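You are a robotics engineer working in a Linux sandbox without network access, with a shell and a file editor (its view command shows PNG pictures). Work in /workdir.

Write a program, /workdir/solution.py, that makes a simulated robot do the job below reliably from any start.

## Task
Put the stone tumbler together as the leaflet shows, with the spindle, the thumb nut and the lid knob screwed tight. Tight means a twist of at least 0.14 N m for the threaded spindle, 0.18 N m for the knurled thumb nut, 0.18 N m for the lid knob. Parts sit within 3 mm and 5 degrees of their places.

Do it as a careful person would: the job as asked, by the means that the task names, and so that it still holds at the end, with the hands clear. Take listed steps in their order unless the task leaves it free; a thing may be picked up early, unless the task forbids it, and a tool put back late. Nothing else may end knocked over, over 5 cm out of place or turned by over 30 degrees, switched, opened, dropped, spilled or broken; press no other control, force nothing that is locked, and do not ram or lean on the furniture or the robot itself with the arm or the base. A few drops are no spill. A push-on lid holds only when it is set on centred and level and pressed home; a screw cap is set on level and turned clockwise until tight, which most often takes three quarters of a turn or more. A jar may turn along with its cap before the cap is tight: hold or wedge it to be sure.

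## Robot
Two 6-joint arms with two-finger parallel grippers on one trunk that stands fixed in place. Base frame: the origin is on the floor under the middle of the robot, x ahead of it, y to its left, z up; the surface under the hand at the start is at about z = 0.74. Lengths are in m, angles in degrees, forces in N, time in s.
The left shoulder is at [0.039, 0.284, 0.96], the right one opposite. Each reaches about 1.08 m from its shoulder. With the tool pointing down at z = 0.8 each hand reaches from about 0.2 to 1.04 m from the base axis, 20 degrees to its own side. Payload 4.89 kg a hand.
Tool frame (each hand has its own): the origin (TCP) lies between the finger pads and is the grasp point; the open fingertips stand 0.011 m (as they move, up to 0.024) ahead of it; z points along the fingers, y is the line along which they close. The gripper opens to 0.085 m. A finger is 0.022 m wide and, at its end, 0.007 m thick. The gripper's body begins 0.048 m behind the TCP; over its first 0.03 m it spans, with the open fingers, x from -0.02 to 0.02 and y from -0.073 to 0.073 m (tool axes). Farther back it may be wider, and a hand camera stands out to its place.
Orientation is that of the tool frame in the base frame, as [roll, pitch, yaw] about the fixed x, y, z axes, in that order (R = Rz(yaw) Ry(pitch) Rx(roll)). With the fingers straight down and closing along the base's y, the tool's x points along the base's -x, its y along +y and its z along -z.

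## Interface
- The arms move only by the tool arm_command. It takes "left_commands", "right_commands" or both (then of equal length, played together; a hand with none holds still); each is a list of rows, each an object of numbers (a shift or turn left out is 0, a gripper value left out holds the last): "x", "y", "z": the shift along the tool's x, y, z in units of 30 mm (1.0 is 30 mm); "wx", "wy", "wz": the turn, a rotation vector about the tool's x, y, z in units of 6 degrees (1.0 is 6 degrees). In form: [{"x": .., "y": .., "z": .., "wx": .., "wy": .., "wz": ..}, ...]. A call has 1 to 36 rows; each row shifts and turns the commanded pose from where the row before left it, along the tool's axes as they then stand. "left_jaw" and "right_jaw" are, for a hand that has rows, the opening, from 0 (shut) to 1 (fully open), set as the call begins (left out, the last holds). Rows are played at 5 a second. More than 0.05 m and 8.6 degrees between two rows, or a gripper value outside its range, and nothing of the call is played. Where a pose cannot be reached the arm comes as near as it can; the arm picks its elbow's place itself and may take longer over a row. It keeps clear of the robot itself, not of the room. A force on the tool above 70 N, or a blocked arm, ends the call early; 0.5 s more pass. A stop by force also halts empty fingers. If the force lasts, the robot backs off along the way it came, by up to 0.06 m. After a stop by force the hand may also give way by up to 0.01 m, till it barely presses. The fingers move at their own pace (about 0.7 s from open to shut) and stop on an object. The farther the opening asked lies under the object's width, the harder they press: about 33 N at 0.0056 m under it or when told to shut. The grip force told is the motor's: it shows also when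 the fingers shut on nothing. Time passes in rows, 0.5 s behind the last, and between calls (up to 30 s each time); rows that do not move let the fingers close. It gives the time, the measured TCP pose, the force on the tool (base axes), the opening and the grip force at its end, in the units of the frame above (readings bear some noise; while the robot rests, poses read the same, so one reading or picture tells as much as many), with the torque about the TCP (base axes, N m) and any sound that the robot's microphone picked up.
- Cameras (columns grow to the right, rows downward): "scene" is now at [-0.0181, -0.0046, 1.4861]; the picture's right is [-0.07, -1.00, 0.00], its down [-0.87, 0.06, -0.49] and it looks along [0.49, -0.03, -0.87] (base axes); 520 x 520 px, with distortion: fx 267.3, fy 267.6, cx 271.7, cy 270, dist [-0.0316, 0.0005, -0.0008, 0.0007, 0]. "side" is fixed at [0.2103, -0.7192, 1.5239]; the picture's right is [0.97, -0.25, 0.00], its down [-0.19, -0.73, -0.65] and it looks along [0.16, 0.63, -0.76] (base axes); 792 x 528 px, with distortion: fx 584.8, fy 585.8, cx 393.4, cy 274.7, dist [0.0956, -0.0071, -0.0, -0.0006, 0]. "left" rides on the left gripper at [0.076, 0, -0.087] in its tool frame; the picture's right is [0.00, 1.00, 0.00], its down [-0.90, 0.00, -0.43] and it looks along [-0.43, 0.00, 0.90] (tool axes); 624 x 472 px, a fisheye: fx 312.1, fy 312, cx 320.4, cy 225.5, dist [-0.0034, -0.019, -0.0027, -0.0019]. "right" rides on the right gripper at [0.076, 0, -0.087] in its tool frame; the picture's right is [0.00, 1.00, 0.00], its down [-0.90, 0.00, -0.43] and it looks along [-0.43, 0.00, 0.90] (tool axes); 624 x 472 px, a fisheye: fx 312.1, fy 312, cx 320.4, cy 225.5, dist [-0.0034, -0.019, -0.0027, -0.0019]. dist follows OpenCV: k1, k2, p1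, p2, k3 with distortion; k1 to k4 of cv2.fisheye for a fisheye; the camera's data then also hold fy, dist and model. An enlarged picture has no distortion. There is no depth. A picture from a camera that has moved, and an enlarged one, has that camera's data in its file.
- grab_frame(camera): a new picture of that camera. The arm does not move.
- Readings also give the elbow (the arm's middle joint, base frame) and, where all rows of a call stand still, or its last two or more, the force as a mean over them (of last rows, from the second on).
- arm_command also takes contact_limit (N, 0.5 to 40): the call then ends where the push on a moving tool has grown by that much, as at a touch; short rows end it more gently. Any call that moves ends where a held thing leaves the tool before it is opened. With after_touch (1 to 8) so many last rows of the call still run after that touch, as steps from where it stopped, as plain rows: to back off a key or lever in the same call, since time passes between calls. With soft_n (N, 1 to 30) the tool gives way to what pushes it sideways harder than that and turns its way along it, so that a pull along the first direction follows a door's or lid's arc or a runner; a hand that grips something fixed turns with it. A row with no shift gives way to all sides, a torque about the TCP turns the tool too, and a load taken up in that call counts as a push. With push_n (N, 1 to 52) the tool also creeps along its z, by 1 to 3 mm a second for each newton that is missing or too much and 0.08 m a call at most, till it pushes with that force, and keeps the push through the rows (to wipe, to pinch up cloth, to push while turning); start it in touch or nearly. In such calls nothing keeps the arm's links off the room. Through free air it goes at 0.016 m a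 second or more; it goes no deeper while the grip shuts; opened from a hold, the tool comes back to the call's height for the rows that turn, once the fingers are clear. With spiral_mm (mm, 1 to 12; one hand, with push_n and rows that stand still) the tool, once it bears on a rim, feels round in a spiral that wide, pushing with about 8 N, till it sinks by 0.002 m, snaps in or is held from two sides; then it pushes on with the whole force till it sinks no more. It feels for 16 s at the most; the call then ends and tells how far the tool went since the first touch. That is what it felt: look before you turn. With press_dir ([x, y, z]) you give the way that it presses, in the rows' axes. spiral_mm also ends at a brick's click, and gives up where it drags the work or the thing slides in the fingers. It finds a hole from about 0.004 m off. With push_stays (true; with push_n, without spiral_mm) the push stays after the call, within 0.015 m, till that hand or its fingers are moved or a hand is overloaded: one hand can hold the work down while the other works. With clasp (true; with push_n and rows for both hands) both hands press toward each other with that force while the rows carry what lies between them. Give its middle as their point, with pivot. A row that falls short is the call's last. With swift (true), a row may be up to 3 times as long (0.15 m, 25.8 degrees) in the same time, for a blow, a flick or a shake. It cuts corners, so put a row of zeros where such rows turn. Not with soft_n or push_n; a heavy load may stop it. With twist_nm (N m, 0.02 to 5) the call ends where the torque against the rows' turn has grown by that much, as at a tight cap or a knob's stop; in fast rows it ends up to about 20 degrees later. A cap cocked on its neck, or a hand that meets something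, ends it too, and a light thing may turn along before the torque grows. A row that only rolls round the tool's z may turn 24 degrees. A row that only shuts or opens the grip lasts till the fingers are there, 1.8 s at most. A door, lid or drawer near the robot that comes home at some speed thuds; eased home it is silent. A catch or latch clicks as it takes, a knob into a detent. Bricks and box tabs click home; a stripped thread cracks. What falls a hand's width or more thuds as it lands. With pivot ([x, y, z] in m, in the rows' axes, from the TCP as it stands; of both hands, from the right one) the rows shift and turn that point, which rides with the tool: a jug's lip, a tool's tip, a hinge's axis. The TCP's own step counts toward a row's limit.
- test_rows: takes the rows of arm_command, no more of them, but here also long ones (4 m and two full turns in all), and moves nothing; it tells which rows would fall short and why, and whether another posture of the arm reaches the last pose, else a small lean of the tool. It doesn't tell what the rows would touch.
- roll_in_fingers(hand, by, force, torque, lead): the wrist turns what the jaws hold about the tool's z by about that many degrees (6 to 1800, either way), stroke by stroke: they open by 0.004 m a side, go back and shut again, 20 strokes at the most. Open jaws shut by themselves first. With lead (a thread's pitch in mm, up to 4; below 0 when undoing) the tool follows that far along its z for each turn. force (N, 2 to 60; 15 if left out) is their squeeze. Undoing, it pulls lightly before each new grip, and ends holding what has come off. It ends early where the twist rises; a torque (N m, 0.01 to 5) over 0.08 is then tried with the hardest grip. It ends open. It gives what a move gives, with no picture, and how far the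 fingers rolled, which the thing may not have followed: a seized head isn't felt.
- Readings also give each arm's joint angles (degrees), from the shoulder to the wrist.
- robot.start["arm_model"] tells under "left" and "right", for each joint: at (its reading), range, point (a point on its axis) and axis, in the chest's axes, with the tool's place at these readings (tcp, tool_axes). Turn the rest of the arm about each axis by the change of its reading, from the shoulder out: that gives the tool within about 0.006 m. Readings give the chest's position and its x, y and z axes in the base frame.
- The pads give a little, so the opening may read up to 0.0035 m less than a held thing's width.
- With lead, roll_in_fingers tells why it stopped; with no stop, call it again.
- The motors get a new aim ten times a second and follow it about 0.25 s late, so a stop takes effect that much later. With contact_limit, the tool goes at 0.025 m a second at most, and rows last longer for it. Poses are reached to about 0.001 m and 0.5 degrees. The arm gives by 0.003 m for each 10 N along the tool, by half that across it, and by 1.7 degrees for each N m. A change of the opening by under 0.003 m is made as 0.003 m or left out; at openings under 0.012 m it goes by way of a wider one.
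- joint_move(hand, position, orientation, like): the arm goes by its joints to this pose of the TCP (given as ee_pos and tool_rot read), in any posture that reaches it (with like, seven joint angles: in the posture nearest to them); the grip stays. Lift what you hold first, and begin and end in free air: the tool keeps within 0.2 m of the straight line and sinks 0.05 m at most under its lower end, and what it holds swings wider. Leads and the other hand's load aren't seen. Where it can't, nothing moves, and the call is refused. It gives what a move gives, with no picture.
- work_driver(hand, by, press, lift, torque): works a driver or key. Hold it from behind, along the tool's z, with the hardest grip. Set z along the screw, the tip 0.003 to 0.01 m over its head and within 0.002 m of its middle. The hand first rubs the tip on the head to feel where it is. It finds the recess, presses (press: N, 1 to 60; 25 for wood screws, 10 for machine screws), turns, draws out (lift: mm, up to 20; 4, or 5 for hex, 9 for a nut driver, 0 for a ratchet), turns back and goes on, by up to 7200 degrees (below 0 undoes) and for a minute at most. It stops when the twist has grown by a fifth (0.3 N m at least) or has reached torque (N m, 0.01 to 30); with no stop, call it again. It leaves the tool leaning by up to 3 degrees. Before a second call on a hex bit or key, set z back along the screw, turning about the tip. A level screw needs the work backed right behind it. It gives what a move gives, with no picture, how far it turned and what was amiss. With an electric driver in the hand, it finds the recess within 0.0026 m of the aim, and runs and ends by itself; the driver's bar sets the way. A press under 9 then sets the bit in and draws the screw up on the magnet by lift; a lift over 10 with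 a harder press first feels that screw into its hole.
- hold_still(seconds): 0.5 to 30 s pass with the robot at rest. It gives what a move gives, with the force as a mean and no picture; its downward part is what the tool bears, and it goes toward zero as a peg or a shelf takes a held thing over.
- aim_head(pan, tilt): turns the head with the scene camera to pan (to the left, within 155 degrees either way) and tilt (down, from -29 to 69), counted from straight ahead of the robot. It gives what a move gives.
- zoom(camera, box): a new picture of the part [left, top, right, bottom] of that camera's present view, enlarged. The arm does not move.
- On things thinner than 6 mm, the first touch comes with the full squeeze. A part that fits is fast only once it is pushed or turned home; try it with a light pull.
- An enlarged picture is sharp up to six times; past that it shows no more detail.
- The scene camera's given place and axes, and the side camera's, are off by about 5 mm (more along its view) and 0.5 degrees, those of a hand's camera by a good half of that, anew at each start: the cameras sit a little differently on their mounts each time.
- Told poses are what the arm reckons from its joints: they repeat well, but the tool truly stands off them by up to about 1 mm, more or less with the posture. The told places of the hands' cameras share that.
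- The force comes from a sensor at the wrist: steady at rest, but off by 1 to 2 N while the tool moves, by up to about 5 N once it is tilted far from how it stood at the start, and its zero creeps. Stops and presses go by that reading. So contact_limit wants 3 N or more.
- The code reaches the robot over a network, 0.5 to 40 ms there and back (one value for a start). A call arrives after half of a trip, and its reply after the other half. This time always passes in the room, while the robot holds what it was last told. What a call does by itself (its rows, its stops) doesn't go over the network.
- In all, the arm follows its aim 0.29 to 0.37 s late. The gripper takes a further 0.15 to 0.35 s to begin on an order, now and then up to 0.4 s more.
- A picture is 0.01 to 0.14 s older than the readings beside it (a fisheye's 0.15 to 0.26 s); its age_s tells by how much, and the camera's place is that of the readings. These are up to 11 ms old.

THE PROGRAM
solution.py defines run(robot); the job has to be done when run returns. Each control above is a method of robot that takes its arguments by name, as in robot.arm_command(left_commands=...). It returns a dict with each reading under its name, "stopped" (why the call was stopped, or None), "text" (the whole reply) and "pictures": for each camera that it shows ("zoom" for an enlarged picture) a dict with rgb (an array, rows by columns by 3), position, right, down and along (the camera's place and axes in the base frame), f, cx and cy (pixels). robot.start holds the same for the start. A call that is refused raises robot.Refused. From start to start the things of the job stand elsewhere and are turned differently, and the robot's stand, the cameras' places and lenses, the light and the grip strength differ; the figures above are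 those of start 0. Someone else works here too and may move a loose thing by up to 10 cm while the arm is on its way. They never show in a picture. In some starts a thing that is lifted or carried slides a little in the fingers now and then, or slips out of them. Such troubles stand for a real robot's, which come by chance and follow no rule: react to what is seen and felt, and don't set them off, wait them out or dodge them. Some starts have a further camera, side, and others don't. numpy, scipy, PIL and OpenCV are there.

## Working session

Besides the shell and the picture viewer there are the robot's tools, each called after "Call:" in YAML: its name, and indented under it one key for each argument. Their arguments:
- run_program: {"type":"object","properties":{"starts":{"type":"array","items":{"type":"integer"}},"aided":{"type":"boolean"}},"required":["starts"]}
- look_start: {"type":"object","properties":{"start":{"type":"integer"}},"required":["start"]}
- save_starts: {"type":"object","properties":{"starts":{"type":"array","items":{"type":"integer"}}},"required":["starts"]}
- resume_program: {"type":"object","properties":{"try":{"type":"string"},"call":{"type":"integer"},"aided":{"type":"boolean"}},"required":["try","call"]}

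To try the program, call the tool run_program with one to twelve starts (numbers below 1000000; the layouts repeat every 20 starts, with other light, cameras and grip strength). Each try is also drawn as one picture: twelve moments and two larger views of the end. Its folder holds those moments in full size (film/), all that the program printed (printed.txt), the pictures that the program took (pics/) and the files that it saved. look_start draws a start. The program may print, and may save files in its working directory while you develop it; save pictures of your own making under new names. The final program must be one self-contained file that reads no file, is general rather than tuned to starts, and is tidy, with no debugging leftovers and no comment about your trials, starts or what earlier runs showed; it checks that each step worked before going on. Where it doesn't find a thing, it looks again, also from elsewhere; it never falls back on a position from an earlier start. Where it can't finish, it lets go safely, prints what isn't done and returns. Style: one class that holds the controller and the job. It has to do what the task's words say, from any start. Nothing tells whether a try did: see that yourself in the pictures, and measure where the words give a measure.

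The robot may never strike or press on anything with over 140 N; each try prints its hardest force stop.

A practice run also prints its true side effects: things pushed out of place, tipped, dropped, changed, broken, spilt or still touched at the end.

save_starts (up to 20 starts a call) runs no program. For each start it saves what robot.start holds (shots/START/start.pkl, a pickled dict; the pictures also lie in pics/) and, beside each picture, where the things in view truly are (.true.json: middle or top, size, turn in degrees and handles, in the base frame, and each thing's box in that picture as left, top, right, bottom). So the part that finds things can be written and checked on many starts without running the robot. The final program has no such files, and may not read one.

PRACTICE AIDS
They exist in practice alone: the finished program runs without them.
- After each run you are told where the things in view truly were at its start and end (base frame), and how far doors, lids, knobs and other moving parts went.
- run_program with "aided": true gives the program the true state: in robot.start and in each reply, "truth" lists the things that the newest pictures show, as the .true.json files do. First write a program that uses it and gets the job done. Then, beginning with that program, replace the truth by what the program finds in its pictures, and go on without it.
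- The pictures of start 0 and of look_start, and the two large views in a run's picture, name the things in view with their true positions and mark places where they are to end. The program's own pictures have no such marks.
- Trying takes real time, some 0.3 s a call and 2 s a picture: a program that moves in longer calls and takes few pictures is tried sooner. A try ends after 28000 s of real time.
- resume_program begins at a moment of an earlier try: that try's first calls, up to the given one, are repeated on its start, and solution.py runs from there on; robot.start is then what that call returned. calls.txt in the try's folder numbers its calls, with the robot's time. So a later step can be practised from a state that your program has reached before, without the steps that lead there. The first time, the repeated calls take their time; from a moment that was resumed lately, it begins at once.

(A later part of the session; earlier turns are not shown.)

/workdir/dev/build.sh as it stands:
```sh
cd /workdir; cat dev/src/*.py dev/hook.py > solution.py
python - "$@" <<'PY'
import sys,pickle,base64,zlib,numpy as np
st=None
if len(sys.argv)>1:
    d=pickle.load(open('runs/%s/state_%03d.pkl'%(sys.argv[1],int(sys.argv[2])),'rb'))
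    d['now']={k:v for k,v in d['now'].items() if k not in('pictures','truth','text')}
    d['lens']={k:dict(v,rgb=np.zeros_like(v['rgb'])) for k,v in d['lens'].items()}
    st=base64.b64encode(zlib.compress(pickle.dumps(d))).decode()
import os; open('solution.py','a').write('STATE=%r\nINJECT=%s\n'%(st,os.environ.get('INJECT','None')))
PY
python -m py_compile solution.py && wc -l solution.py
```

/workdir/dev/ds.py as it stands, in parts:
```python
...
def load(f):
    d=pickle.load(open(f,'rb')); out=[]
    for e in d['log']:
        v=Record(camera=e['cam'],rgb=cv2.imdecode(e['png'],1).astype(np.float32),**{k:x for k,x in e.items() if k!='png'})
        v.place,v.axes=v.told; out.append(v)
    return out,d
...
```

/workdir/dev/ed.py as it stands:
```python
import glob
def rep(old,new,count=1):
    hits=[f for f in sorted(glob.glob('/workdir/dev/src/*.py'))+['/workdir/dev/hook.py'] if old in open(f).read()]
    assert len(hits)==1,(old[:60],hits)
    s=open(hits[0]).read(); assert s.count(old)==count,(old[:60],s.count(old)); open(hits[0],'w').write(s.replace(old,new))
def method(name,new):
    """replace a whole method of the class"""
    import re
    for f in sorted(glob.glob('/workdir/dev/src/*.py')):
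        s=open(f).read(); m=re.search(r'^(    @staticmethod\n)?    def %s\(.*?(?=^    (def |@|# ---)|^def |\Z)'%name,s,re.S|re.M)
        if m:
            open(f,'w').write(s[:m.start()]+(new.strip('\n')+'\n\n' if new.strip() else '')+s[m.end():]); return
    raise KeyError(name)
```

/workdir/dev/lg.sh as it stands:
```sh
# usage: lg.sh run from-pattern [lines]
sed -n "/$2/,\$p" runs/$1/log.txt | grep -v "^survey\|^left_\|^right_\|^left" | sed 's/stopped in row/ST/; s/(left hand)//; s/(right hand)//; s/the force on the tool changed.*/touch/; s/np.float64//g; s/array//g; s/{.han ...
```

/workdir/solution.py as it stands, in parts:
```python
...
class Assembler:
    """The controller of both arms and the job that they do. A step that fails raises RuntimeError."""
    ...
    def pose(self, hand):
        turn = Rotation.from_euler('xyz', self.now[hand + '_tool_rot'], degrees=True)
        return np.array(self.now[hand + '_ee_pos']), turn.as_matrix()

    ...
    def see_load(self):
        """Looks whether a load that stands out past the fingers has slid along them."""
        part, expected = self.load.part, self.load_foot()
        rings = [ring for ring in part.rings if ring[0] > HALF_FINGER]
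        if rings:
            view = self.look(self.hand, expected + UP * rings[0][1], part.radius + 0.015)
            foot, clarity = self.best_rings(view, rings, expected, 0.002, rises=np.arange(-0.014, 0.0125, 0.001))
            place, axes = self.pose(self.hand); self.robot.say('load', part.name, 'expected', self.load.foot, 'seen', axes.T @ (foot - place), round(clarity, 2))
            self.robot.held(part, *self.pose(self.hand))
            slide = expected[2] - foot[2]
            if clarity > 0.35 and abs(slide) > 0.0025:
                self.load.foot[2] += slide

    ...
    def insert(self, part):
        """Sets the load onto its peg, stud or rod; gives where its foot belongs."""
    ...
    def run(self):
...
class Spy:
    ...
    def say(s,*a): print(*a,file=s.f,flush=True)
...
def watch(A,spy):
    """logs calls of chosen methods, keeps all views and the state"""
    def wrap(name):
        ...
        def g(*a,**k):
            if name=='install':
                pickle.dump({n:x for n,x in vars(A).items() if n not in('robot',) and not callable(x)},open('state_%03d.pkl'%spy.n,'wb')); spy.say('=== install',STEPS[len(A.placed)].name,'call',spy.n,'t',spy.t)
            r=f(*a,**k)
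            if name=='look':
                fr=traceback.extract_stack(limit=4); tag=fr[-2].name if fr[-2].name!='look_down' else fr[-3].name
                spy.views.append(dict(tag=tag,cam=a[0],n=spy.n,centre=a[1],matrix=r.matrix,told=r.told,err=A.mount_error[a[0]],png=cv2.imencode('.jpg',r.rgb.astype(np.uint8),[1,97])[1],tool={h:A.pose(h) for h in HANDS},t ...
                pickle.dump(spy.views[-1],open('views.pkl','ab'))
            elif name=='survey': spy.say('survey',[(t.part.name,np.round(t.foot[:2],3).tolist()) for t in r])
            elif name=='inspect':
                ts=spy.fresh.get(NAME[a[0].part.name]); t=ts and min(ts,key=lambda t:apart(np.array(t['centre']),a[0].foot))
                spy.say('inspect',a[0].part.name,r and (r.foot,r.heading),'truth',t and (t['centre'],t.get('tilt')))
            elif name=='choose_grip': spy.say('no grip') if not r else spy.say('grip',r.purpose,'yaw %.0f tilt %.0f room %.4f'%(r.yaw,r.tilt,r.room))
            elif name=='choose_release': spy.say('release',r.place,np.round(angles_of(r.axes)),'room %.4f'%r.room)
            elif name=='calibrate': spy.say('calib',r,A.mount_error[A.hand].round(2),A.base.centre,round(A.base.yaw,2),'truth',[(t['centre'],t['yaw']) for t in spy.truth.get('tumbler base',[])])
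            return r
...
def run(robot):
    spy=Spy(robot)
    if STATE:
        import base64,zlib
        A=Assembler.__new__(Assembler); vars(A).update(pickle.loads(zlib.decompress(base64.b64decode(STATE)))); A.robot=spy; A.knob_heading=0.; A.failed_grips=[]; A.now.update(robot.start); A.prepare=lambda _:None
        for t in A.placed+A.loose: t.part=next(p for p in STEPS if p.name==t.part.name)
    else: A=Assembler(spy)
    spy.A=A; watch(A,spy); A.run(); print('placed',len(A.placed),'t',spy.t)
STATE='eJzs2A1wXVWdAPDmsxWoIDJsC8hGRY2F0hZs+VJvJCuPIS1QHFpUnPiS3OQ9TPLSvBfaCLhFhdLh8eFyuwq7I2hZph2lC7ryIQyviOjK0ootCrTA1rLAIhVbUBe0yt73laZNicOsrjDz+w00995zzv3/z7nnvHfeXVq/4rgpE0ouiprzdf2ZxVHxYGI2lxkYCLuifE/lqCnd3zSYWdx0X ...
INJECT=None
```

```bash
cd /workdir; grep "TROUBLE\|^grip\|^no grip\|^release\|=== inst\|^inspect\|^shows\|twists" runs/026_start8/log.txt | sed 's/np.float64//g; s/array//g; s/  */ /g' | cut -c1-170 | head -50
```

```text
=== install lid knob call 0 t 0
inspect lid knob (([ 0.5946, -0.2929, 0.749 ]), 0.0) truth ([0.595, -0.293, 0.759], 180)
grip stand yaw 330 tilt -40 room 0.0182
release [ 0.5626 -0.332 0.7756] [-30. 25. 43.] room 0.0148
TROUBLE the lid knob left the fingers
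=== install lid knob call 12 t 1032.4
shows lid knob [ -1.9705 0.9331 -11.7129] 0.44 0.0
inspect lid knob (([ 0.5714, -0.3808, 0.749 ]), (28.799999999999997)) truth ([0.571, -0.381, 0.764], 87)
grip shift yaw 29 tilt 0 room 0.0290
release [ 0.5198 -0.3807 0.7744] [30. 0. -0.] room 0.0193
inspect lid knob (([ 0.5164, -0.3828, 0.749 ]), (31.200000000000003)) truth ([0.516, -0.383, 0.764], 87)
grip stand yaw 211 tilt -40 room 0.0214
release [ 0.5362 -0.3896 0.7749] [-150. 25. -43.] room 0.0205
inspect lid knob (([ 0.5459, -0.3839, 0.749 ]), 0.0) truth ([0.546, -0.384, 0.759], 180)
grip stand yaw 330 tilt -40 room 0.0255
release [ 0.5306 -0.391 0.7746] [-30. 25. 43.] room 0.0182
inspect lid knob (([ 0.5199, -0.3813, 0.749 ]), (-210.0)) truth ([0.519, -0.381, 0.764], 87)
grip stand yaw -30 tilt -40 room 0.0204
release [ 0.4965 -0.3875 0.7751] [-30. 25. 43.] room 0.0205
TROUBLE the lid knob left the fingers
=== install lid knob call 79 t 1177.6
inspect lid knob (([ 0.5149, -0.2303, 0.749 ]), (-283.2)) truth ([0.515, -0.231, 0.764], 87)
grip shift yaw -283 tilt -28 room 0.0092
release [ 0.4305 -0.2683 0.777 ] [90. 28. -0.] room 0.0202
inspect lid knob (([ 0.4304, -0.2593, 0.749 ]), (-268.8)) truth ([0.431, -0.26, 0.764], 87)
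grip stand yaw -89 tilt -40 room 0.0187
release [ 0.4305 -0.2707 0.7745] [-90. 50. 0.] room 0.0248
inspect lid knob (([ 0.4307, -0.2598, 0.749 ]), 0.0) truth ([0.431, -0.259, 0.759], 180)
grip stand yaw 0 tilt 55 room 0.0196
release [ 0.4461 -0.2607 0.7768] [ 0. 0. -35.] room 0.0268
inspect lid knob (([ 0.4584, -0.2608, 0.749 ]), (-1.1999999999999886)) truth ([0.46, -0.261, 0.764], 87)
grip stand yaw -1 tilt 55 room 0.0196
release [ 0.4815 -0.2618 0.7771] [ 0. 0. -35.] room 0.0269
inspect lid knob (([ 0.4907, -0.2616, 0.749 ]), None) truth ([0.491, -0.262, 0.759], 0)
grip fit yaw 0 tilt 0 room 0.0253
left -0.0 idle 0.0 twists 0.295
shows lid knob [ 0.1225 -0.2757 0.2831] 0.95 0.77
```

```bash
cd /workdir; python - <<'E'
import sys; sys.path.insert(0,'dev')
from ed import *
rep("""            place, axes = self.pose(self.hand); self.robot.say('load', part.name, 'expected', self.load.foot, 'seen', axes.T @ (foot - place), round(clarity, 2))
""","""            self.robot.say('load', part.name, 'slide', round(expected[2] - foot[2], 4), round(clarity, 2))
""")
E
cat > dev/final.sh <<'E'
cd /workdir; cat dev/src/*.py | grep -v "self\.robot\.say\|self\.robot\.held" > solution.py
printf '\n\ndef run(robot):\n    Assembler(robot).run()\n' >> solution.py
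python -m py_compile solution.py && wc -l solution.py; awk 'length>120{print FILENAME": "FNR" too long"}' solution.py
python -m pyflakes solution.py 2>/dev/null
E
sh dev/final.sh; tail -22 solution.py; python -m pycodestyle --version; python - <<'E'
import ast,re
s=open('/workdir/solution.py').read(); t=ast.parse(s)
names=[n.name for n in ast.walk(t) if isinstance(n,ast.FunctionDef)]+[x.id for n in t.body if isinstance(n,ast.Assign) for tg in n.targets for x in ast.walk(tg) if isinstance(x,ast.Name)]
print('once:',[n for n in names if len(re.findall(r'\b'+n+r'\b',s))<2])
for f in ast.walk(t):
    if isinstance(f,ast.FunctionDef):
        st={x.id for x in ast.walk(f) if isinstance(x,ast.Name) and isinstance(x.ctx,ast.Store)}|{a.arg for a in f.args.args}
        ld={x.id for x in ast.walk(f) if isinstance(x,ast.Name) and isinstance(x.ctx,ast.Load)}
        if st-ld-{'_','self'}: print(f.name,st-ld)
E
```

```text
1073 solution.py
        for attempt in range(TRIES):
            try:
                if self.load:
                    self.put_down()
                step(attempt % 2 == 1)
                return True
            except (RuntimeError, self.robot.Refused) as trouble:
                print(f'Trouble: {trouble}.')
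        return False

    def run(self):
        going = self.persist(self.prepare)
        while going and len(self.placed) < len(STEPS):
            going = self.persist(self.install)
        if not self.persist(self.withdraw):
            print('The hands are not clear.')
        undone = ', '.join(part.name for part in STEPS[len(self.placed):])
        print(f'Not done: {undone}.' if undone else 'The tumbler is put together.')


def run(robot):
    Assembler(robot).run()
once: ['__init__', 'LEFT']
python3.13: No module named pycodestyle
```

Call:
run_program:
  starts: [100,101,102,103,104,105,106,107,108,109,110,111]
  aided: false

```text
start 100: the program ran to its end; ended at 1140 s after 503 calls; force stops 0; side effects: none; picture: runs/027_start100/film.png
truly, at the start (base frame, m): tumbler base middle [0.392, -0.04, 0.775], turned -79.0 degrees; coil spring middle [0.418, 0.295, 0.765], turned -31.0 degrees; coil spring middle [0.288, 0.137, 0.765], turned 10.0 degrees; coil spring middle [0.355, 0.167, 0.765], turned 19.0 degrees; coil spring middle [0.395, 0.211, 0.765], turned 131.0 degrees; tumbler deck middle [0.49, 0.207, 0.771], turned -84.0 degrees; tumbler bowl middle [0.354, -0.249, 0.783], turned 92.0 degrees; thick washer middle [0.258, -0.408, 0.744], turned -31.0 degrees; tumbler lid middle [0.509, -0.323, 0.757], turned 92.0 degrees; threaded spindle middle [0.278, 0.223, 0.758], turned -141.0 degrees; knurled thumb nut middle [0.387, -0.37, 0.755], turned 92.0 degrees; lid knob middle [0.51, -0.202, 0.759], turned 70.0 degrees; bowl board middle [0.431, -0.286, 0.746], turned -88.0 degrees; tumbler leaflet middle [0.722, 0.017, 0.873], turned -89.0 degrees; deck board middle [0.42, 0.219, 0.746], turned -84.0 degrees
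truly, at the end (base frame, m): tumbler base middle [0.392, -0.04, 0.775], turned -79.0 degrees; coil spring middle [0.436, -0.07, 0.816], turned 41.0 degrees; coil spring middle [0.347, -0.01, 0.816], turned 6.0 degrees; coil spring middle [0.362, -0.084, 0.816], turned 22.0 degrees; coil spring middle [0.422, 0.005, 0.816], turned 124.0 degrees; tumbler deck middle [0.392, -0.04, 0.844], turned -80.0 degrees; tumbler bowl middle [0.392, -0.04, 0.871], turned 93.0 degrees; thick washer middle [0.392, -0.041, 0.887], turned -33.0 degrees; tumbler lid middle [0.392, -0.041, 0.914], turned 92.0 degrees; threaded spindle middle [0.392, -0.04, 0.894], turned 69.0 degrees; knurled thumb nut middle [0.392, -0.04, 0.898], turned 147.0 degrees; lid knob middle [0.392, -0.04, 0.932], turned 89.0 degrees; deck board middle [0.42, 0.219, 0.746], turned -84.0 degrees; bowl board middle [0.431, -0.286, 0.746], turned -88.0 degrees
Trouble: the spindle left the fingers.
The tumbler is put together.

start 101: the program ran to its end; ended at 1188 s after 536 calls; force stops 0; side effects: none; picture: runs/027_start101/film.png
truly, at the start (base frame, m): tumbler base middle [0.402, 0.019, 0.775], turned -92.0 degrees; coil spring middle [0.288, 0.087, 0.749], turned -1.0 degrees; coil spring middle [0.319, 0.158, 0.765], turned -55.0 degrees; coil spring middle [0.318, 0.279, 0.765], turned 87.0 degrees; coil spring middle [0.347, 0.224, 0.765], turned 16.0 degrees; tumbler deck middle [0.493, 0.232, 0.771], turned -86.0 degrees; tumbler bowl middle [0.358, -0.176, 0.783], turned 88.0 degrees; thick washer middle [0.318, -0.296, 0.753], turned 88.0 degrees; tumbler lid middle [0.508, -0.261, 0.757], turned 88.0 degrees; threaded spindle middle [0.388, 0.252, 0.758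], turned 167.0 degrees; knurled thumb nut middle [0.256, -0.355, 0.746], turned 97.0 degrees; lid knob middle [0.509, -0.131, 0.759], turned -163.0 degrees; tumbler leaflet middle [0.719, 0.058, 0.873], turned -89.0 degrees; bowl board middle [0.433, -0.218, 0.746], turned -92.0 degrees; deck board middle [0.424, 0.247, 0.746], turned -86.0 degrees
truly, at the end (base frame, m): tumbler base middle [0.402, 0.019, 0.775], turned -92.0 degrees; coil spring middle [0.442, 0.055, 0.816], turned -176.0 degrees; coil spring middle [0.366, 0.059, 0.816], turned 20.0 degrees; coil spring middle [0.438, -0.021, 0.816], turned 88.0 degrees; coil spring middle [0.362, -0.017, 0.816], turned 20.0 degrees; tumbler deck middle [0.402, 0.019, 0.844], turned -94.0 degrees; tumbler bowl middle [0.402, 0.019, 0.871], turned 87.0 degrees; thick washer middle [0.402, 0.018, 0.887], turned 87.0 degrees; tumbler lid middle [0.402, 0.02, 0.914], turned 88.0 degrees; threaded spindle middle [0.402, 0.019, 0.894], turned 3.0 degrees; knurled thumb nut middle [0.402, 0.019, 0.898], turned 89.0 degrees; lid knob middle [0.402, 0.019, 0.932], turned -97.0 degrees; bowl board middle [0.433, -0.218, 0.746], turned -92.0 degrees; deck board middle [0.424, 0.247, 0.746], turned -86.0 degrees
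Trouble: the fingers met something on their way to the spring.
Trouble: the fingers met something on their way to the spring.
Trouble: the fingers met something on their way to the spring.
Trouble: the deck left the fingers.
The tumbler is put together.

start 102: the program ran to its end; ended at 1173 s after 513 calls; force stops 0; side effects: none; picture: runs/027_start102/film.png
truly, at the start (base frame, m): tumbler base middle [0.53, -0.039, 0.775], turned 8.0 degrees; coil spring middle [0.513, 0.275, 0.765], turned -18.0 degrees; coil spring middle [0.309, 0.069, 0.756], turned 162.0 degrees; coil spring middle [0.296, 0.173, 0.749], turned 102.0 degrees; coil spring middle [0.431, 0.234, 0.765], turned -9.0 degrees; tumbler deck middle [0.552, 0.163, 0.771], turned -91.0 degrees; tumbler bowl middle [0.407, -0.247, 0.783], turned 91.0 degrees; thick washer middle [0.396, -0.351, 0.753], turned -5.0 degrees; tumbler lid middle [0.56, -0.325, 0.757], turned 91.0 degrees; threaded spindle middle [0.385, 0.288, 0.758], turned 56.0 degrees; knurled thumb nut middle [0.459, -0.365, 0.755], turned 163.0 degrees; lid knob middle [0.552, -0.198, 0.759], turned -30.0 degrees; bowl board middle [0.483, -0.286, 0.746], turned -89.0 degrees; tumbler leaflet middle [0.763, -0.038, 0.873], turned -89.0 degrees; deck board middle [0.485, 0.184, 0.746], turned -91.0 degrees
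truly, at the end (base frame, m): tumbler base middle [0.53, -0.039, 0.775], turned 8.0 degrees; coil spring middle [0.497, -0.082, 0.816], turned -31.0 degrees; coil spring middle [0.562, 0.004, 0.816], turned 166.0 degrees; coil spring middle [0.487, -0.006, 0.816], turned 30.0 degrees; coil spring middle [0.572, -0.072, 0.816], turned -13.0 degrees; tumbler deck middle [0.53, -0.039, 0.844], turned -83.0 degrees; tumbler bowl middle [0.531, -0.039, 0.871], turned 92.0 degrees; thick washer middle [0.53, -0.039, 0.887], turned -9.0 degrees; tumbler lid middle [0.53, -0.04, 0.914], turned 90.0 degrees; threaded spindle middle [0.53, -0.039, 0.894], turned -134.0 degrees; knurled thumb nut middle [0.53, -0.039, 0.898], turned 150.0 degrees; lid knob middle [0.53, -0.039, 0.932], turned -139.0 degrees; bowl board middle [0.483, -0.286, 0.746], turned -89.0 degrees; deck board middle [0.485, 0.184, 0.746], turned -91.0 degrees
Trouble: the spring left the fingers.
The tumbler is put together.

start 103: the program ran to its end; ended at 990 s after 444 calls; force stops 0; side effects: none; picture: runs/027_start103/film.png
truly, at the start (base frame, m): tumbler base middle [0.564, -0.041, 0.775], turned -94.0 degrees; coil spring middle [0.543, 0.302, 0.756], turned -58.0 degrees; coil spring middle [0.564, 0.115, 0.765], turned 39.0 degrees; coil spring middle [0.576, 0.197, 0.765], turned 86.0 degrees; coil spring middle [0.499, 0.266, 0.765], turned 21.0 degrees; tumbler deck middle [0.694, 0.231, 0.771], turned -10.0 degrees; tumbler bowl middle [0.561, -0.235, 0.783], turned 91.0 degrees; thick washer middle [0.544, -0.375, 0.753], turned 46.0 degrees; tumbler lid middle [0.715, -0.312, 0.757], turned 91.0 degrees; threaded spindle middle [0.483, 0.207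, 0.758], turned 149.0 degrees; knurled thumb nut middle [0.604, -0.354, 0.755], turned -45.0 degrees; lid knob middle [0.702, -0.191, 0.759], turned -140.0 degrees; deck board middle [0.612, 0.176, 0.746], turned -91.0 degrees; bowl board middle [0.638, -0.273, 0.746], turned -89.0 degrees; tumbler leaflet middle [0.914, -0.007, 0.873], turned -88.0 degrees
truly, at the end (base frame, m): tumbler base middle [0.564, -0.041, 0.775], turned -94.0 degrees; coil spring middle [0.523, -0.076, 0.816], turned -57.0 degrees; coil spring middle [0.529, 0.0, 0.816], turned 44.0 degrees; coil spring middle [0.598, -0.082, 0.816], turned 84.0 degrees; coil spring middle [0.605, -0.006, 0.816], turned -41.0 degrees; tumbler deck middle [0.564, -0.041, 0.844], turned -6.0 degrees; tumbler bowl middle [0.563, -0.04, 0.871], turned 90.0 degrees; thick washer middle [0.563, -0.04, 0.887], turned 134.0 degrees; tumbler lid middle [0.564, -0.041, 0.914], turned 91.0 degrees; threaded spindle middle [0.564, -0.041, 0.894], turned -103.0 degrees; knurled thumb nut middle [0.564, -0.041, 0.898], turned -52.0 degrees; lid knob middle [0.564, -0.041, 0.932], turned -97.0 degrees; deck board middle [0.612, 0.176, 0.746], turned -91.0 degrees; bowl board middle [0.638, -0.273, 0.746], turned -89.0 degrees
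The tumbler is put together.

start 104: the program ran to its end; ended at 1013 s after 457 calls; force stops 0; side effects: none; picture: runs/027_start104/film.png
truly, at the start (base frame, m): tumbler base middle [0.612, 0.011, 0.775], turned -85.0 degrees; coil spring middle [0.524, 0.335, 0.765], turned 170.0 degrees; coil spring middle [0.489, 0.165, 0.765], turned 21.0 degrees; coil spring middle [0.445, 0.368, 0.756], turned -132.0 degrees; coil spring middle [0.461, 0.29, 0.765], turned -95.0 degrees; tumbler deck middle [0.628, 0.219, 0.771], turned -93.0 degrees; tumbler bowl middle [0.449, -0.18, 0.783], turned 90.0 degrees; thick washer middle [0.49, -0.319, 0.753], turned 89.0 degrees; tumbler lid middle [0.601, -0.26, 0.757], turned 90.0 degrees; threaded spindle middle [0.371, 0.288, 0.754], turned -130.0 degrees; knurled thumb nut middle [0.409, -0.364, 0.746], turned 2.0 degrees; lid knob middle [0.658, -0.159, 0.759], turned 6.0 degrees; deck board middle [0.536, 0.238, 0.746], turned -90.0 degrees; bowl board middle [0.525, -0.22, 0.746], turned -90.0 degrees; tumbler leaflet middle [0.826, 0.003, 0.873], turned -89.0 degrees
truly, at the end (base frame, m): tumbler base middle [0.612, 0.011, 0.775], turned -85.0 degrees; coil spring middle [0.647, 0.052, 0.816], turned 165.0 degrees; coil spring middle [0.576, -0.03, 0.816], turned 79.0 degrees; coil spring middle [0.571, 0.046, 0.816], turned -132.0 degrees; coil spring middle [0.652, -0.024, 0.816], turned -93.0 degrees; tumbler deck middle [0.612, 0.011, 0.844], turned -86.0 degrees; tumbler bowl middle [0.612, 0.011, 0.871], turned 89.0 degrees; thick washer middle [0.612, 0.011, 0.887], turned 178.0 degrees; tumbler lid middle [0.611, 0.012, 0.914], turned 90.0 degrees; threaded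 spindle middle [0.612, 0.011, 0.894], turned 172.0 degrees; knurled thumb nut middle [0.612, 0.011, 0.898], turned 74.0 degrees; lid knob middle [0.612, 0.011, 0.932], turned -21.0 degrees; bowl board middle [0.525, -0.22, 0.746], turned -90.0 degrees; deck board middle [0.536, 0.238, 0.746], turned -90.0 degrees
The tumbler is put together.

start 105: the program ran to its end; ended at 1055 s after 474 calls; force stops 0; side effects: none; picture: runs/027_start105/film.png
truly, at the start (base frame, m): tumbler base middle [0.42, -0.081, 0.775], turned 84.0 degrees; coil spring middle [0.341, 0.21, 0.765], turned -135.0 degrees; coil spring middle [0.393, 0.105, 0.765], turned 164.0 degrees; coil spring middle [0.258, 0.087, 0.756], turned -143.0 degrees; coil spring middle [0.376, 0.046, 0.765], turned 58.0 degrees; tumbler deck middle [0.491, 0.118, 0.771], turned -89.0 degrees; tumbler bowl middle [0.347, -0.281, 0.783], turned 88.0 degrees; thick washer middle [0.317, -0.425, 0.753], turned 31.0 degrees; tumbler lid middle [0.495, -0.368, 0.757], turned 88.0 degrees; threaded spindle middle [0.471, 0.223, 0.758], turned 85.0 degrees; knurled thumb nut middle [0.369, -0.404, 0.755], turned 88.0 degrees; lid knob middle [0.524, -0.247, 0.759], turned 88.0 degrees; tumbler leaflet middle [0.722, -0.12, 0.873], turned -95.0 degrees; deck board middle [0.423, 0.137, 0.746], turned -89.0 degrees; bowl board middle [0.421, -0.325, 0.746], turned -92.0 degrees
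truly, at the end (base frame, m): tumbler base middle [0.42, -0.081, 0.775], turned 84.0 degrees; coil spring middle [0.378, -0.115, 0.816], turned -75.0 degrees; coil spring middle [0.387, -0.039, 0.816], turned 151.0 degrees; coil spring middle [0.453, -0.124, 0.816], turned -143.0 degrees; coil spring middle [0.462, -0.048, 0.816], turned 110.0 degrees; tumbler deck middle [0.42, -0.081, 0.844], turned -98.0 degrees; tumbler bowl middle [0.419, -0.081, 0.871], turned 86.0 degrees; thick washer middle [0.42, -0.081, 0.887], turned 44.0 degrees; tumbler lid middle [0.42, -0.081, 0.914], turned 87.0 degrees; threaded spindle middle [0.42, -0.081, 0.894], turned 55.0 degrees; knurled thumb nut middle [0.42, -0.081, 0.898], turned 16.0 degrees; lid knob middle [0.42, -0.081, 0.932], turned 5.0 degrees; bowl board middle [0.421, -0.325, 0.746], turned -92.0 degrees; deck board middle [0.423, 0.137, 0.746], turned -89.0 degrees
The tumbler is put together.

start 106: the program ran to its end; ended at 1205 s after 564 calls; force stops 0; side effects: none; picture: runs/027_start106/film.png
truly, at the start (base frame, m): tumbler base middle [0.492, 0.02, 0.775], turned -95.0 degrees; coil spring middle [0.433, 0.367, 0.756], turned 157.0 degrees; coil spring middle [0.257, 0.185, 0.756], turned 130.0 degrees; coil spring middle [0.391, 0.23, 0.765], turned -91.0 degrees; coil spring middle [0.317, 0.305, 0.765], turned -43.0 degrees; tumbler deck middle [0.493, 0.22, 0.771], turned -90.0 degrees; tumbler bowl middle [0.334, -0.18, 0.783], turned 92.0 degrees; thick washer middle [0.301, -0.289, 0.753], turned 71.0 degrees; tumbler lid middle [0.488, -0.256, 0.757], turned 92.0 degrees; threaded spindle middle [0.375, 0.301, 0.758], turned 75.0 degrees; knurled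 thumb nut middle [0.436, -0.127, 0.755], turned -50.0 degrees; lid knob middle [0.487, -0.13, 0.759], turned 2.0 degrees; tumbler leaflet middle [0.709, 0.023, 0.873], turned -94.0 degrees; bowl board middle [0.411, -0.218, 0.746], turned -88.0 degrees
truly, at the end (base frame, m): tumbler base middle [0.492, 0.02, 0.775], turned -95.0 degrees; coil spring middle [0.45, -0.014, 0.816], turned 151.0 degrees; coil spring middle [0.458, 0.061, 0.816], turned 132.0 degrees; coil spring middle [0.534, 0.054, 0.816], turned -115.0 degrees; coil spring middle [0.526, -0.022, 0.816], turned -43.0 degrees; tumbler deck middle [0.492, 0.02, 0.844], turned -96.0 degrees; tumbler bowl middle [0.492, 0.021, 0.871], turned 91.0 degrees; thick washer middle [0.492, 0.02, 0.887], turned 66.0 degrees; tumbler lid middle [0.492, 0.02, 0.914], turned 91.0 degrees; threaded spindle middle [0.492, 0.02, 0.894], turned 51.0 degrees; knurled thumb nut middle [0.492, 0.02, 0.898], turned 1.0 degrees; lid knob middle [0.492, 0.02, 0.932], turned -111.0 degrees; bowl board middle [0.411, -0.218, 0.746], turned -88.0 degrees; deck board middle [0.425, 0.24, 0.746], turned -90.0 degrees
The tumbler is put together.

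start 107: the program ran to its end; ended at 1054 s after 481 calls; force stops 0; side effects: none; picture: runs/027_start107/film.png
truly, at the start (base frame, m): tumbler base middle [0.434, -0.085, 0.775], turned 99.0 degrees; coil spring middle [0.387, 0.237, 0.765], turned -55.0 degrees; coil spring middle [0.482, 0.266, 0.756], turned 113.0 degrees; coil spring middle [0.447, 0.06, 0.765], turned -67.0 degrees; coil spring middle [0.344, 0.081, 0.765], turned 108.0 degrees; tumbler deck middle [0.571, 0.122, 0.771], turned -7.0 degrees; tumbler bowl middle [0.404, -0.281, 0.783], turned 91.0 degrees; thick washer middle [0.37, -0.419, 0.753], turned 91.0 degrees; tumbler lid middle [0.557, -0.359, 0.757], turned 91.0 degrees; threaded spindle middle [0.413, 0.142, 0.758], turned 94.0 degrees; knurled thumb nut middle [0.433, -0.403, 0.755], turned 91.0 degrees; lid knob middle [0.552, -0.234, 0.759], turned 10.0 degrees; deck board middle [0.475, 0.14, 0.746], turned -90.0 degrees; bowl board middle [0.48, -0.32, 0.746], turned -89.0 degrees; tumbler leaflet middle [0.775, -0.138, 0.873], turned -94.0 degrees
truly, at the end (base frame, m): tumbler base middle [0.434, -0.085, 0.775], turned 99.0 degrees; coil spring middle [0.403, -0.129, 0.816], turned -57.0 degrees; coil spring middle [0.391, -0.053, 0.816], turned 116.0 degrees; coil spring middle [0.466, -0.042, 0.816], turned 26.0 degrees; coil spring middle [0.478, -0.117, 0.816], turned 121.0 degrees; tumbler deck middle [0.434, -0.085, 0.844], turned 8.0 degrees; tumbler bowl middle [0.434, -0.085, 0.871], turned 91.0 degrees; thick washer middle [0.435, -0.085, 0.887], turned -179.0 degrees; tumbler lid middle [0.434, -0.086, 0.914], turned 91.0 degrees; threaded spindle middle [0.434, -0.085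, 0.894], turned -166.0 degrees; knurled thumb nut middle [0.434, -0.085, 0.898], turned 150.0 degrees; lid knob middle [0.434, -0.085, 0.932], turned -10.0 degrees; bowl board middle [0.48, -0.32, 0.746], turned -89.0 degrees; deck board middle [0.475, 0.14, 0.746], turned -90.0 degrees
Trouble: the washer left the fingers.
Trouble: the fingers did not close on the lid knob.
The tumbler is put together.

start 108: the program ran to its end; ended at 1135 s after 529 calls; force stops 0; side effects: none; picture: runs/027_start108/film.png
truly, at the start (base frame, m): tumbler base middle [0.586, -0.074, 0.775], turned -95.0 degrees; coil spring middle [0.478, 0.168, 0.765], turned -119.0 degrees; coil spring middle [0.5, 0.119, 0.765], turned 4.0 degrees; coil spring middle [0.397, 0.183, 0.765], turned 125.0 degrees; coil spring middle [0.356, 0.132, 0.756], turned -107.0 degrees; tumbler deck middle [0.601, 0.246, 0.771], turned 102.0 degrees; tumbler bowl middle [0.444, -0.28, 0.783], turned 88.0 degrees; thick washer middle [0.403, -0.401, 0.753], turned 88.0 degrees; tumbler lid middle [0.593, -0.366, 0.757], turned 88.0 degrees; threaded spindle middle [0.457, 0.257, 0.758], turned 65.0 degrees; knurled thumb nut middle [0.467, -0.403, 0.755], turned 88.0 degrees; lid knob middle [0.59, -0.256, 0.759], turned 151.0 degrees; bowl board middle [0.518, -0.323, 0.746], turned -92.0 degrees; deck board middle [0.52, 0.171, 0.746], turned -90.0 degrees; tumbler leaflet middle [0.823, -0.006, 0.873], turned -87.0 degrees
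truly, at the end (base frame, m): tumbler base middle [0.586, -0.074, 0.775], turned -95.0 degrees; coil spring middle [0.544, -0.108, 0.816], turned -162.0 degrees; coil spring middle [0.628, -0.04, 0.816], turned 18.0 degrees; coil spring middle [0.552, -0.032, 0.816], turned 106.0 degrees; coil spring middle [0.62, -0.116, 0.816], turned -113.0 degrees; tumbler deck middle [0.586, -0.074, 0.844], turned 83.0 degrees; tumbler bowl middle [0.587, -0.074, 0.871], turned 85.0 degrees; thick washer middle [0.587, -0.074, 0.887], turned 86.0 degrees; tumbler lid middle [0.587, -0.075, 0.914], turned 87.0 degrees; threaded spindle middle [0.586, -0.074, 0.894], turned 45.0 degrees; knurled thumb nut middle [0.586, -0.074, 0.898], turned 17.0 degrees; lid knob middle [0.586, -0.074, 0.932], turned 131.0 degrees; bowl board middle [0.518, -0.323, 0.746], turned -92.0 degrees; deck board middle [0.52, 0.171, 0.746], turned -90.0 degrees
Trouble: the deck left the fingers.
The tumbler is put together.

start 109: the program ran to its end; ended at 993 s after 441 calls; force stops 0; side effects: none; picture: runs/027_start109/film.png
truly, at the start (base frame, m): tumbler base middle [0.548, 0.021, 0.775], turned 4.0 degrees; coil spring middle [0.432, 0.268, 0.765], turned -162.0 degrees; coil spring middle [0.395, 0.259, 0.765], turned 134.0 degrees; coil spring middle [0.393, 0.17, 0.765], turned 124.0 degrees; coil spring middle [0.344, 0.299, 0.765], turned 96.0 degrees; tumbler deck middle [0.538, 0.239, 0.771], turned -86.0 degrees; tumbler bowl middle [0.385, -0.2, 0.783], turned 94.0 degrees; thick washer middle [0.398, -0.3, 0.753], turned 122.0 degrees; tumbler lid middle [0.542, -0.268, 0.757], turned 94.0 degrees; threaded spindle middle [0.416, 0.216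, 0.758], turned -29.0 degrees; knurled thumb nut middle [0.503, -0.144, 0.755], turned -72.0 degrees; lid knob middle [0.557, -0.145, 0.759], turned 94.0 degrees; bowl board middle [0.464, -0.234, 0.746], turned -86.0 degrees; deck board middle [0.469, 0.254, 0.746], turned -86.0 degrees; tumbler leaflet middle [0.775, 0.064, 0.873], turned -92.0 degrees
truly, at the end (base frame, m): tumbler base middle [0.548, 0.021, 0.775], turned 4.0 degrees; coil spring middle [0.512, -0.019, 0.816], turned -110.0 degrees; coil spring middle [0.507, 0.057, 0.816], turned 93.0 degrees; coil spring middle [0.583, 0.062, 0.816], turned -154.0 degrees; coil spring middle [0.588, -0.014, 0.816], turned 97.0 degrees; tumbler deck middle [0.548, 0.021, 0.844], turned -87.0 degrees; tumbler bowl middle [0.548, 0.021, 0.871], turned 95.0 degrees; thick washer middle [0.548, 0.021, 0.887], turned 120.0 degrees; tumbler lid middle [0.548, 0.021, 0.914], turned 94.0 degrees; threaded spindle middle [0.548, 0.021, 0.894], turned -140.0 degrees; knurled thumb nut middle [0.548, 0.021, 0.898], turned -30.0 degrees; lid knob middle [0.548, 0.021, 0.932], turned -6.0 degrees; bowl board middle [0.464, -0.234, 0.746], turned -86.0 degrees; deck board middle [0.469, 0.254, 0.746], turned -86.0 degrees
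The tumbler is put together.

start 110: the program ran to its end; ended at 1085 s after 467 calls; force stops 0; side effects: none; picture: runs/027_start110/film.png
truly, at the start (base frame, m): tumbler base middle [0.476, 0.026, 0.775], turned -87.0 degrees; coil spring middle [0.364, 0.274, 0.765], turned -109.0 degrees; coil spring middle [0.407, 0.268, 0.765], turned 55.0 degrees; coil spring middle [0.405, 0.321, 0.765], turned -158.0 degrees; coil spring middle [0.463, 0.348, 0.765], turned -58.0 degrees; tumbler deck middle [0.545, 0.224, 0.771], turned -95.0 degrees; tumbler bowl middle [0.391, -0.179, 0.783], turned 90.0 degrees; thick washer middle [0.354, -0.301, 0.753], turned 90.0 degrees; tumbler lid middle [0.542, -0.26, 0.757], turned 90.0 degrees; threaded spindle middle [0.41, 0.181, 0.758], turned -101.0 degrees; knurled thumb nut middle [0.522, -0.146, 0.755], turned -97.0 degrees; lid knob middle [0.567, -0.139, 0.759], turned 90.0 degrees; deck board middle [0.479, 0.25, 0.746], turned -95.0 degrees; bowl board middle [0.467, -0.22, 0.746], turned -90.0 degrees; tumbler leaflet middle [0.776, -0.025, 0.873], turned -90.0 degrees
truly, at the end (base frame, m): tumbler base middle [0.476, 0.026, 0.775], turned -87.0 degrees; coil spring middle [0.44, -0.014, 0.816], turned -110.0 degrees; coil spring middle [0.515, -0.01, 0.816], turned 70.0 degrees; coil spring middle [0.436, 0.062, 0.816], turned -156.0 degrees; coil spring middle [0.512, 0.066, 0.816], turned -65.0 degrees; tumbler deck middle [0.476, 0.026, 0.844], turned -88.0 degrees; tumbler bowl middle [0.475, 0.027, 0.871], turned 88.0 degrees; thick washer middle [0.476, 0.026, 0.887], turned 87.0 degrees; tumbler lid middle [0.476, 0.026, 0.914], turned 89.0 degrees; threaded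 spindle middle [0.476, 0.026, 0.894], turned -154.0 degrees; knurled thumb nut middle [0.476, 0.026, 0.898], turned -111.0 degrees; lid knob middle [0.476, 0.026, 0.932], turned 133.0 degrees; bowl board middle [0.467, -0.22, 0.746], turned -90.0 degrees; deck board middle [0.479, 0.25, 0.746], turned -95.0 degrees
The tumbler is put together.

start 111: the program ran to its end; ended at 1132 s after 498 calls; force stops 0; side effects: none; picture: runs/027_start111/film.png
truly, at the start (base frame, m): tumbler base middle [0.385, -0.038, 0.775], turned 6.0 degrees; coil spring middle [0.404, 0.207, 0.765], turned 29.0 degrees; coil spring middle [0.351, 0.223, 0.765], turned -164.0 degrees; coil spring middle [0.26, 0.232, 0.756], turned 35.0 degrees; coil spring middle [0.394, 0.125, 0.765], turned 45.0 degrees; tumbler deck middle [0.521, 0.284, 0.771], turned 95.0 degrees; tumbler bowl middle [0.348, -0.229, 0.783], turned 90.0 degrees; thick washer middle [0.308, -0.339, 0.753], turned -143.0 degrees; tumbler lid middle [0.499, -0.31, 0.757], turned 90.0 degrees; threaded spindle middle [0.333, 0.15, 0.758], turned -61.0 degrees; knurled thumb nut middle [0.381, -0.411, 0.746], turned 46.0 degrees; lid knob middle [0.524, -0.188, 0.759], turned 90.0 degrees; tumbler leaflet middle [0.713, -0.008, 0.873], turned -88.0 degrees; bowl board middle [0.423, -0.27, 0.746], turned -90.0 degrees; deck board middle [0.434, 0.215, 0.746], turned -88.0 degrees
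truly, at the end (base frame, m): tumbler base middle [0.385, -0.038, 0.775], turned 6.0 degrees; coil spring middle [0.344, -0.003, 0.816], turned 27.0 degrees; coil spring middle [0.426, -0.072, 0.816], turned -153.0 degrees; coil spring middle [0.351, -0.079, 0.816], turned 73.0 degrees; coil spring middle [0.419, 0.004, 0.816], turned 52.0 degrees; tumbler deck middle [0.385, -0.038, 0.844], turned 95.0 degrees; tumbler bowl middle [0.386, -0.037, 0.871], turned 87.0 degrees; thick washer middle [0.385, -0.038, 0.887], turned -146.0 degrees; tumbler lid middle [0.386, -0.037, 0.914], turned 88.0 degrees; threaded spindle middle [0.385, -0.038, 0.894], turned -158.0 degrees; knurled thumb nut middle [0.385, -0.038, 0.898], turned 129.0 degrees; lid knob middle [0.385, -0.038, 0.932], turned 131.0 degrees; deck board middle [0.434, 0.215, 0.746], turned -88.0 degrees; bowl board middle [0.423, -0.27, 0.746], turned -90.0 degrees
Trouble: the thumb nut left the fingers.
The tumbler is put together.
```

```bash
cd /workdir; cp solution.py /tmp/final_027.py; ls runs/027_start101 runs/027_start101/pics | head -20; sed -n 28,60p runs/027_start101/calls.txt | cut -c1-220
```

```text
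runs/027_start101:
calls.txt
film
film.png
pics
printed.txt
solution.py

runs/027_start101/pics:
000_left.json
000_left.png
000_right.json
000_right.png
000_scene.json
000_scene.png
000_side.json
000_side.png
005_zoom.json
005_zoom.png
008_zoom.json
28 59.0 s zoom
29 62.0 s arm_command
30 62.0 s test_rows
31 64.5 s arm_command
32 64.5 s zoom
33 66.7 s test_rows
34 69.9 s arm_command
35 70.0 s zoom
36 70.2 s test_rows
37 75.5 s arm_command
38 79.7 s arm_command
39 79.7 s test_rows
40 85.3 s arm_command
41 85.4 s zoom
42 85.5 s test_rows
43 88.5 s arm_command
44 88.5 s zoom
45 89.3 s test_rows
46 92.2 s arm_command
47 92.2 s zoom
48 94.3 s test_rows
49 97.5 s arm_command
50 97.6 s zoom
51 97.9 s test_rows
52 103.1 s arm_command
53 107.2 s arm_command
54 107.3 s test_rows
55 112.9 s arm_command
56 112.9 s zoom
57 115.0 s test_rows
58 118.3 s arm_command
59 118.3 s zoom
60 118.6 s test_rows
```

View /workdir/runs/027_start101/film.png

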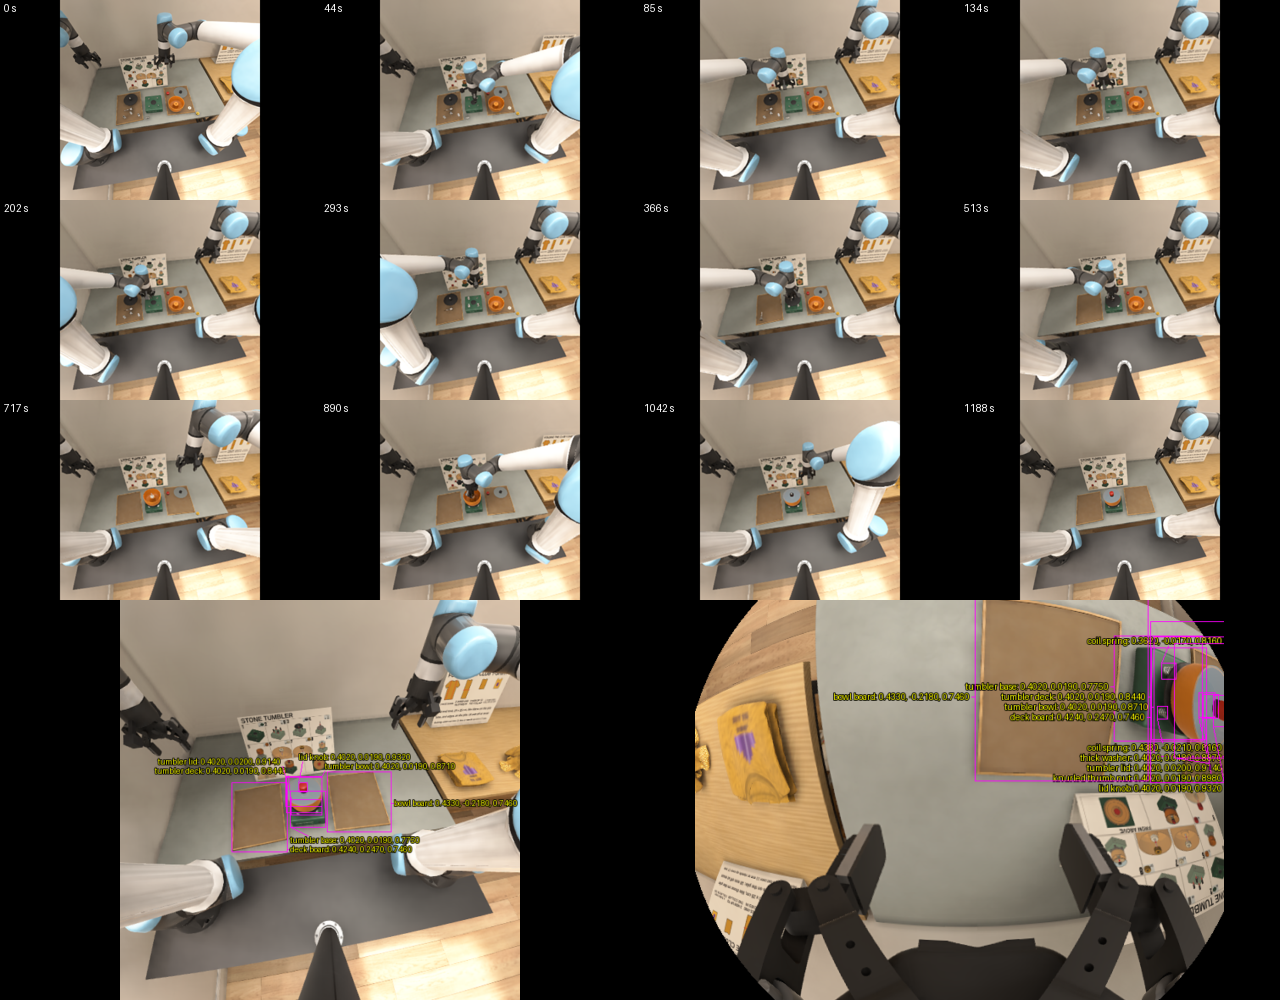

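```bash
cd /workdir; python - <<'E'
import sys; sys.path.insert(0,'dev')
from ed import *
rep("""            if name=='install':
""","""            if name=='install':
                if len(A.placed)>=LIMIT: raise EOFError
""")
rep("spy.A=A; watch(A,spy); A.run(); print","spy.A=A; watch(A,spy)\n    try: A.run()\n    except EOFError: pass\n    print")
s=open('dev/build.sh').read().replace("""'STATE=%r\\nINJECT=%s\\n'%(st,os.environ.get('INJECT','None'))""","""'STATE=%r\\nINJECT=%s\\nLIMIT=%s\\n'%(st,os.environ.get('INJECT','None'),os.environ.get('LIMIT','99'))""")
open('dev/build.sh','w').write(s)
E
LIMIT=4 sh dev/build.sh; tail -3 solution.py
```

```text
1161 solution.py
STATE=None
INJECT=None
LIMIT=4
```

Call:
run_program:
  starts: [101]
  aided: true

```text
start 101: the program ran to its end; ended at 279 s after 152 calls; force stops 0; side effects: none; picture: runs/028_start101/film.png
truly, at the start (base frame, m): tumbler base middle [0.402, 0.019, 0.775], turned -92.0 degrees; coil spring middle [0.288, 0.087, 0.749], turned -1.0 degrees; coil spring middle [0.319, 0.158, 0.765], turned -55.0 degrees; coil spring middle [0.318, 0.279, 0.765], turned 87.0 degrees; coil spring middle [0.347, 0.224, 0.765], turned 16.0 degrees; tumbler deck middle [0.493, 0.232, 0.771], turned -86.0 degrees; tumbler bowl middle [0.358, -0.176, 0.783], turned 88.0 degrees; thick washer middle [0.318, -0.296, 0.753], turned 88.0 degrees; tumbler lid middle [0.508, -0.261, 0.757], turned 88.0 degrees; threaded spindle middle [0.388, 0.252, 0.758], turned 167.0 degrees; knurled thumb nut middle [0.256, -0.355, 0.746], turned 97.0 degrees; lid knob middle [0.509, -0.131, 0.759], turned -163.0 degrees; tumbler leaflet middle [0.719, 0.058, 0.873], turned -89.0 degrees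; bowl board middle [0.433, -0.218, 0.746], turned -92.0 degrees; deck board middle [0.424, 0.247, 0.746], turned -86.0 degrees
truly, at the end (base frame, m): tumbler base middle [0.47, 0.009, 0.775], turned -91.0 degrees; coil spring middle [0.509, 0.046, 0.816], turned -157.0 degrees; coil spring middle [0.433, 0.048, 0.816], turned 24.0 degrees; coil spring middle [0.507, -0.029, 0.816], turned 87.0 degrees; coil spring middle [0.432, -0.028, 0.816], turned 22.0 degrees; tumbler deck middle [0.493, 0.232, 0.771], turned -86.0 degrees; tumbler bowl middle [0.358, -0.176, 0.783], turned 88.0 degrees; thick washer middle [0.318, -0.296, 0.753], turned 88.0 degrees; tumbler lid middle [0.508, -0.261, 0.757], turned 88.0 degrees; threaded spindle middle [0.388, 0.252, 0.758], turned 167.0 degrees; knurled thumb nut middle [0.256, -0.355, 0.746], turned 97.0 degrees; lid knob middle [0.509, -0.131, 0.759], turned -163.0 degrees; tumbler leaflet middle [0.719, 0.058, 0.873], turned -89.0 degrees; bowl board middle [0.433, -0.218, 0.746], turned -92.0 degrees; deck board middle [0.424, 0.247, 0.746], turned -86.0 degrees
Trouble: the place for the spring was not where it had been.
placed 4 t 278.9
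```

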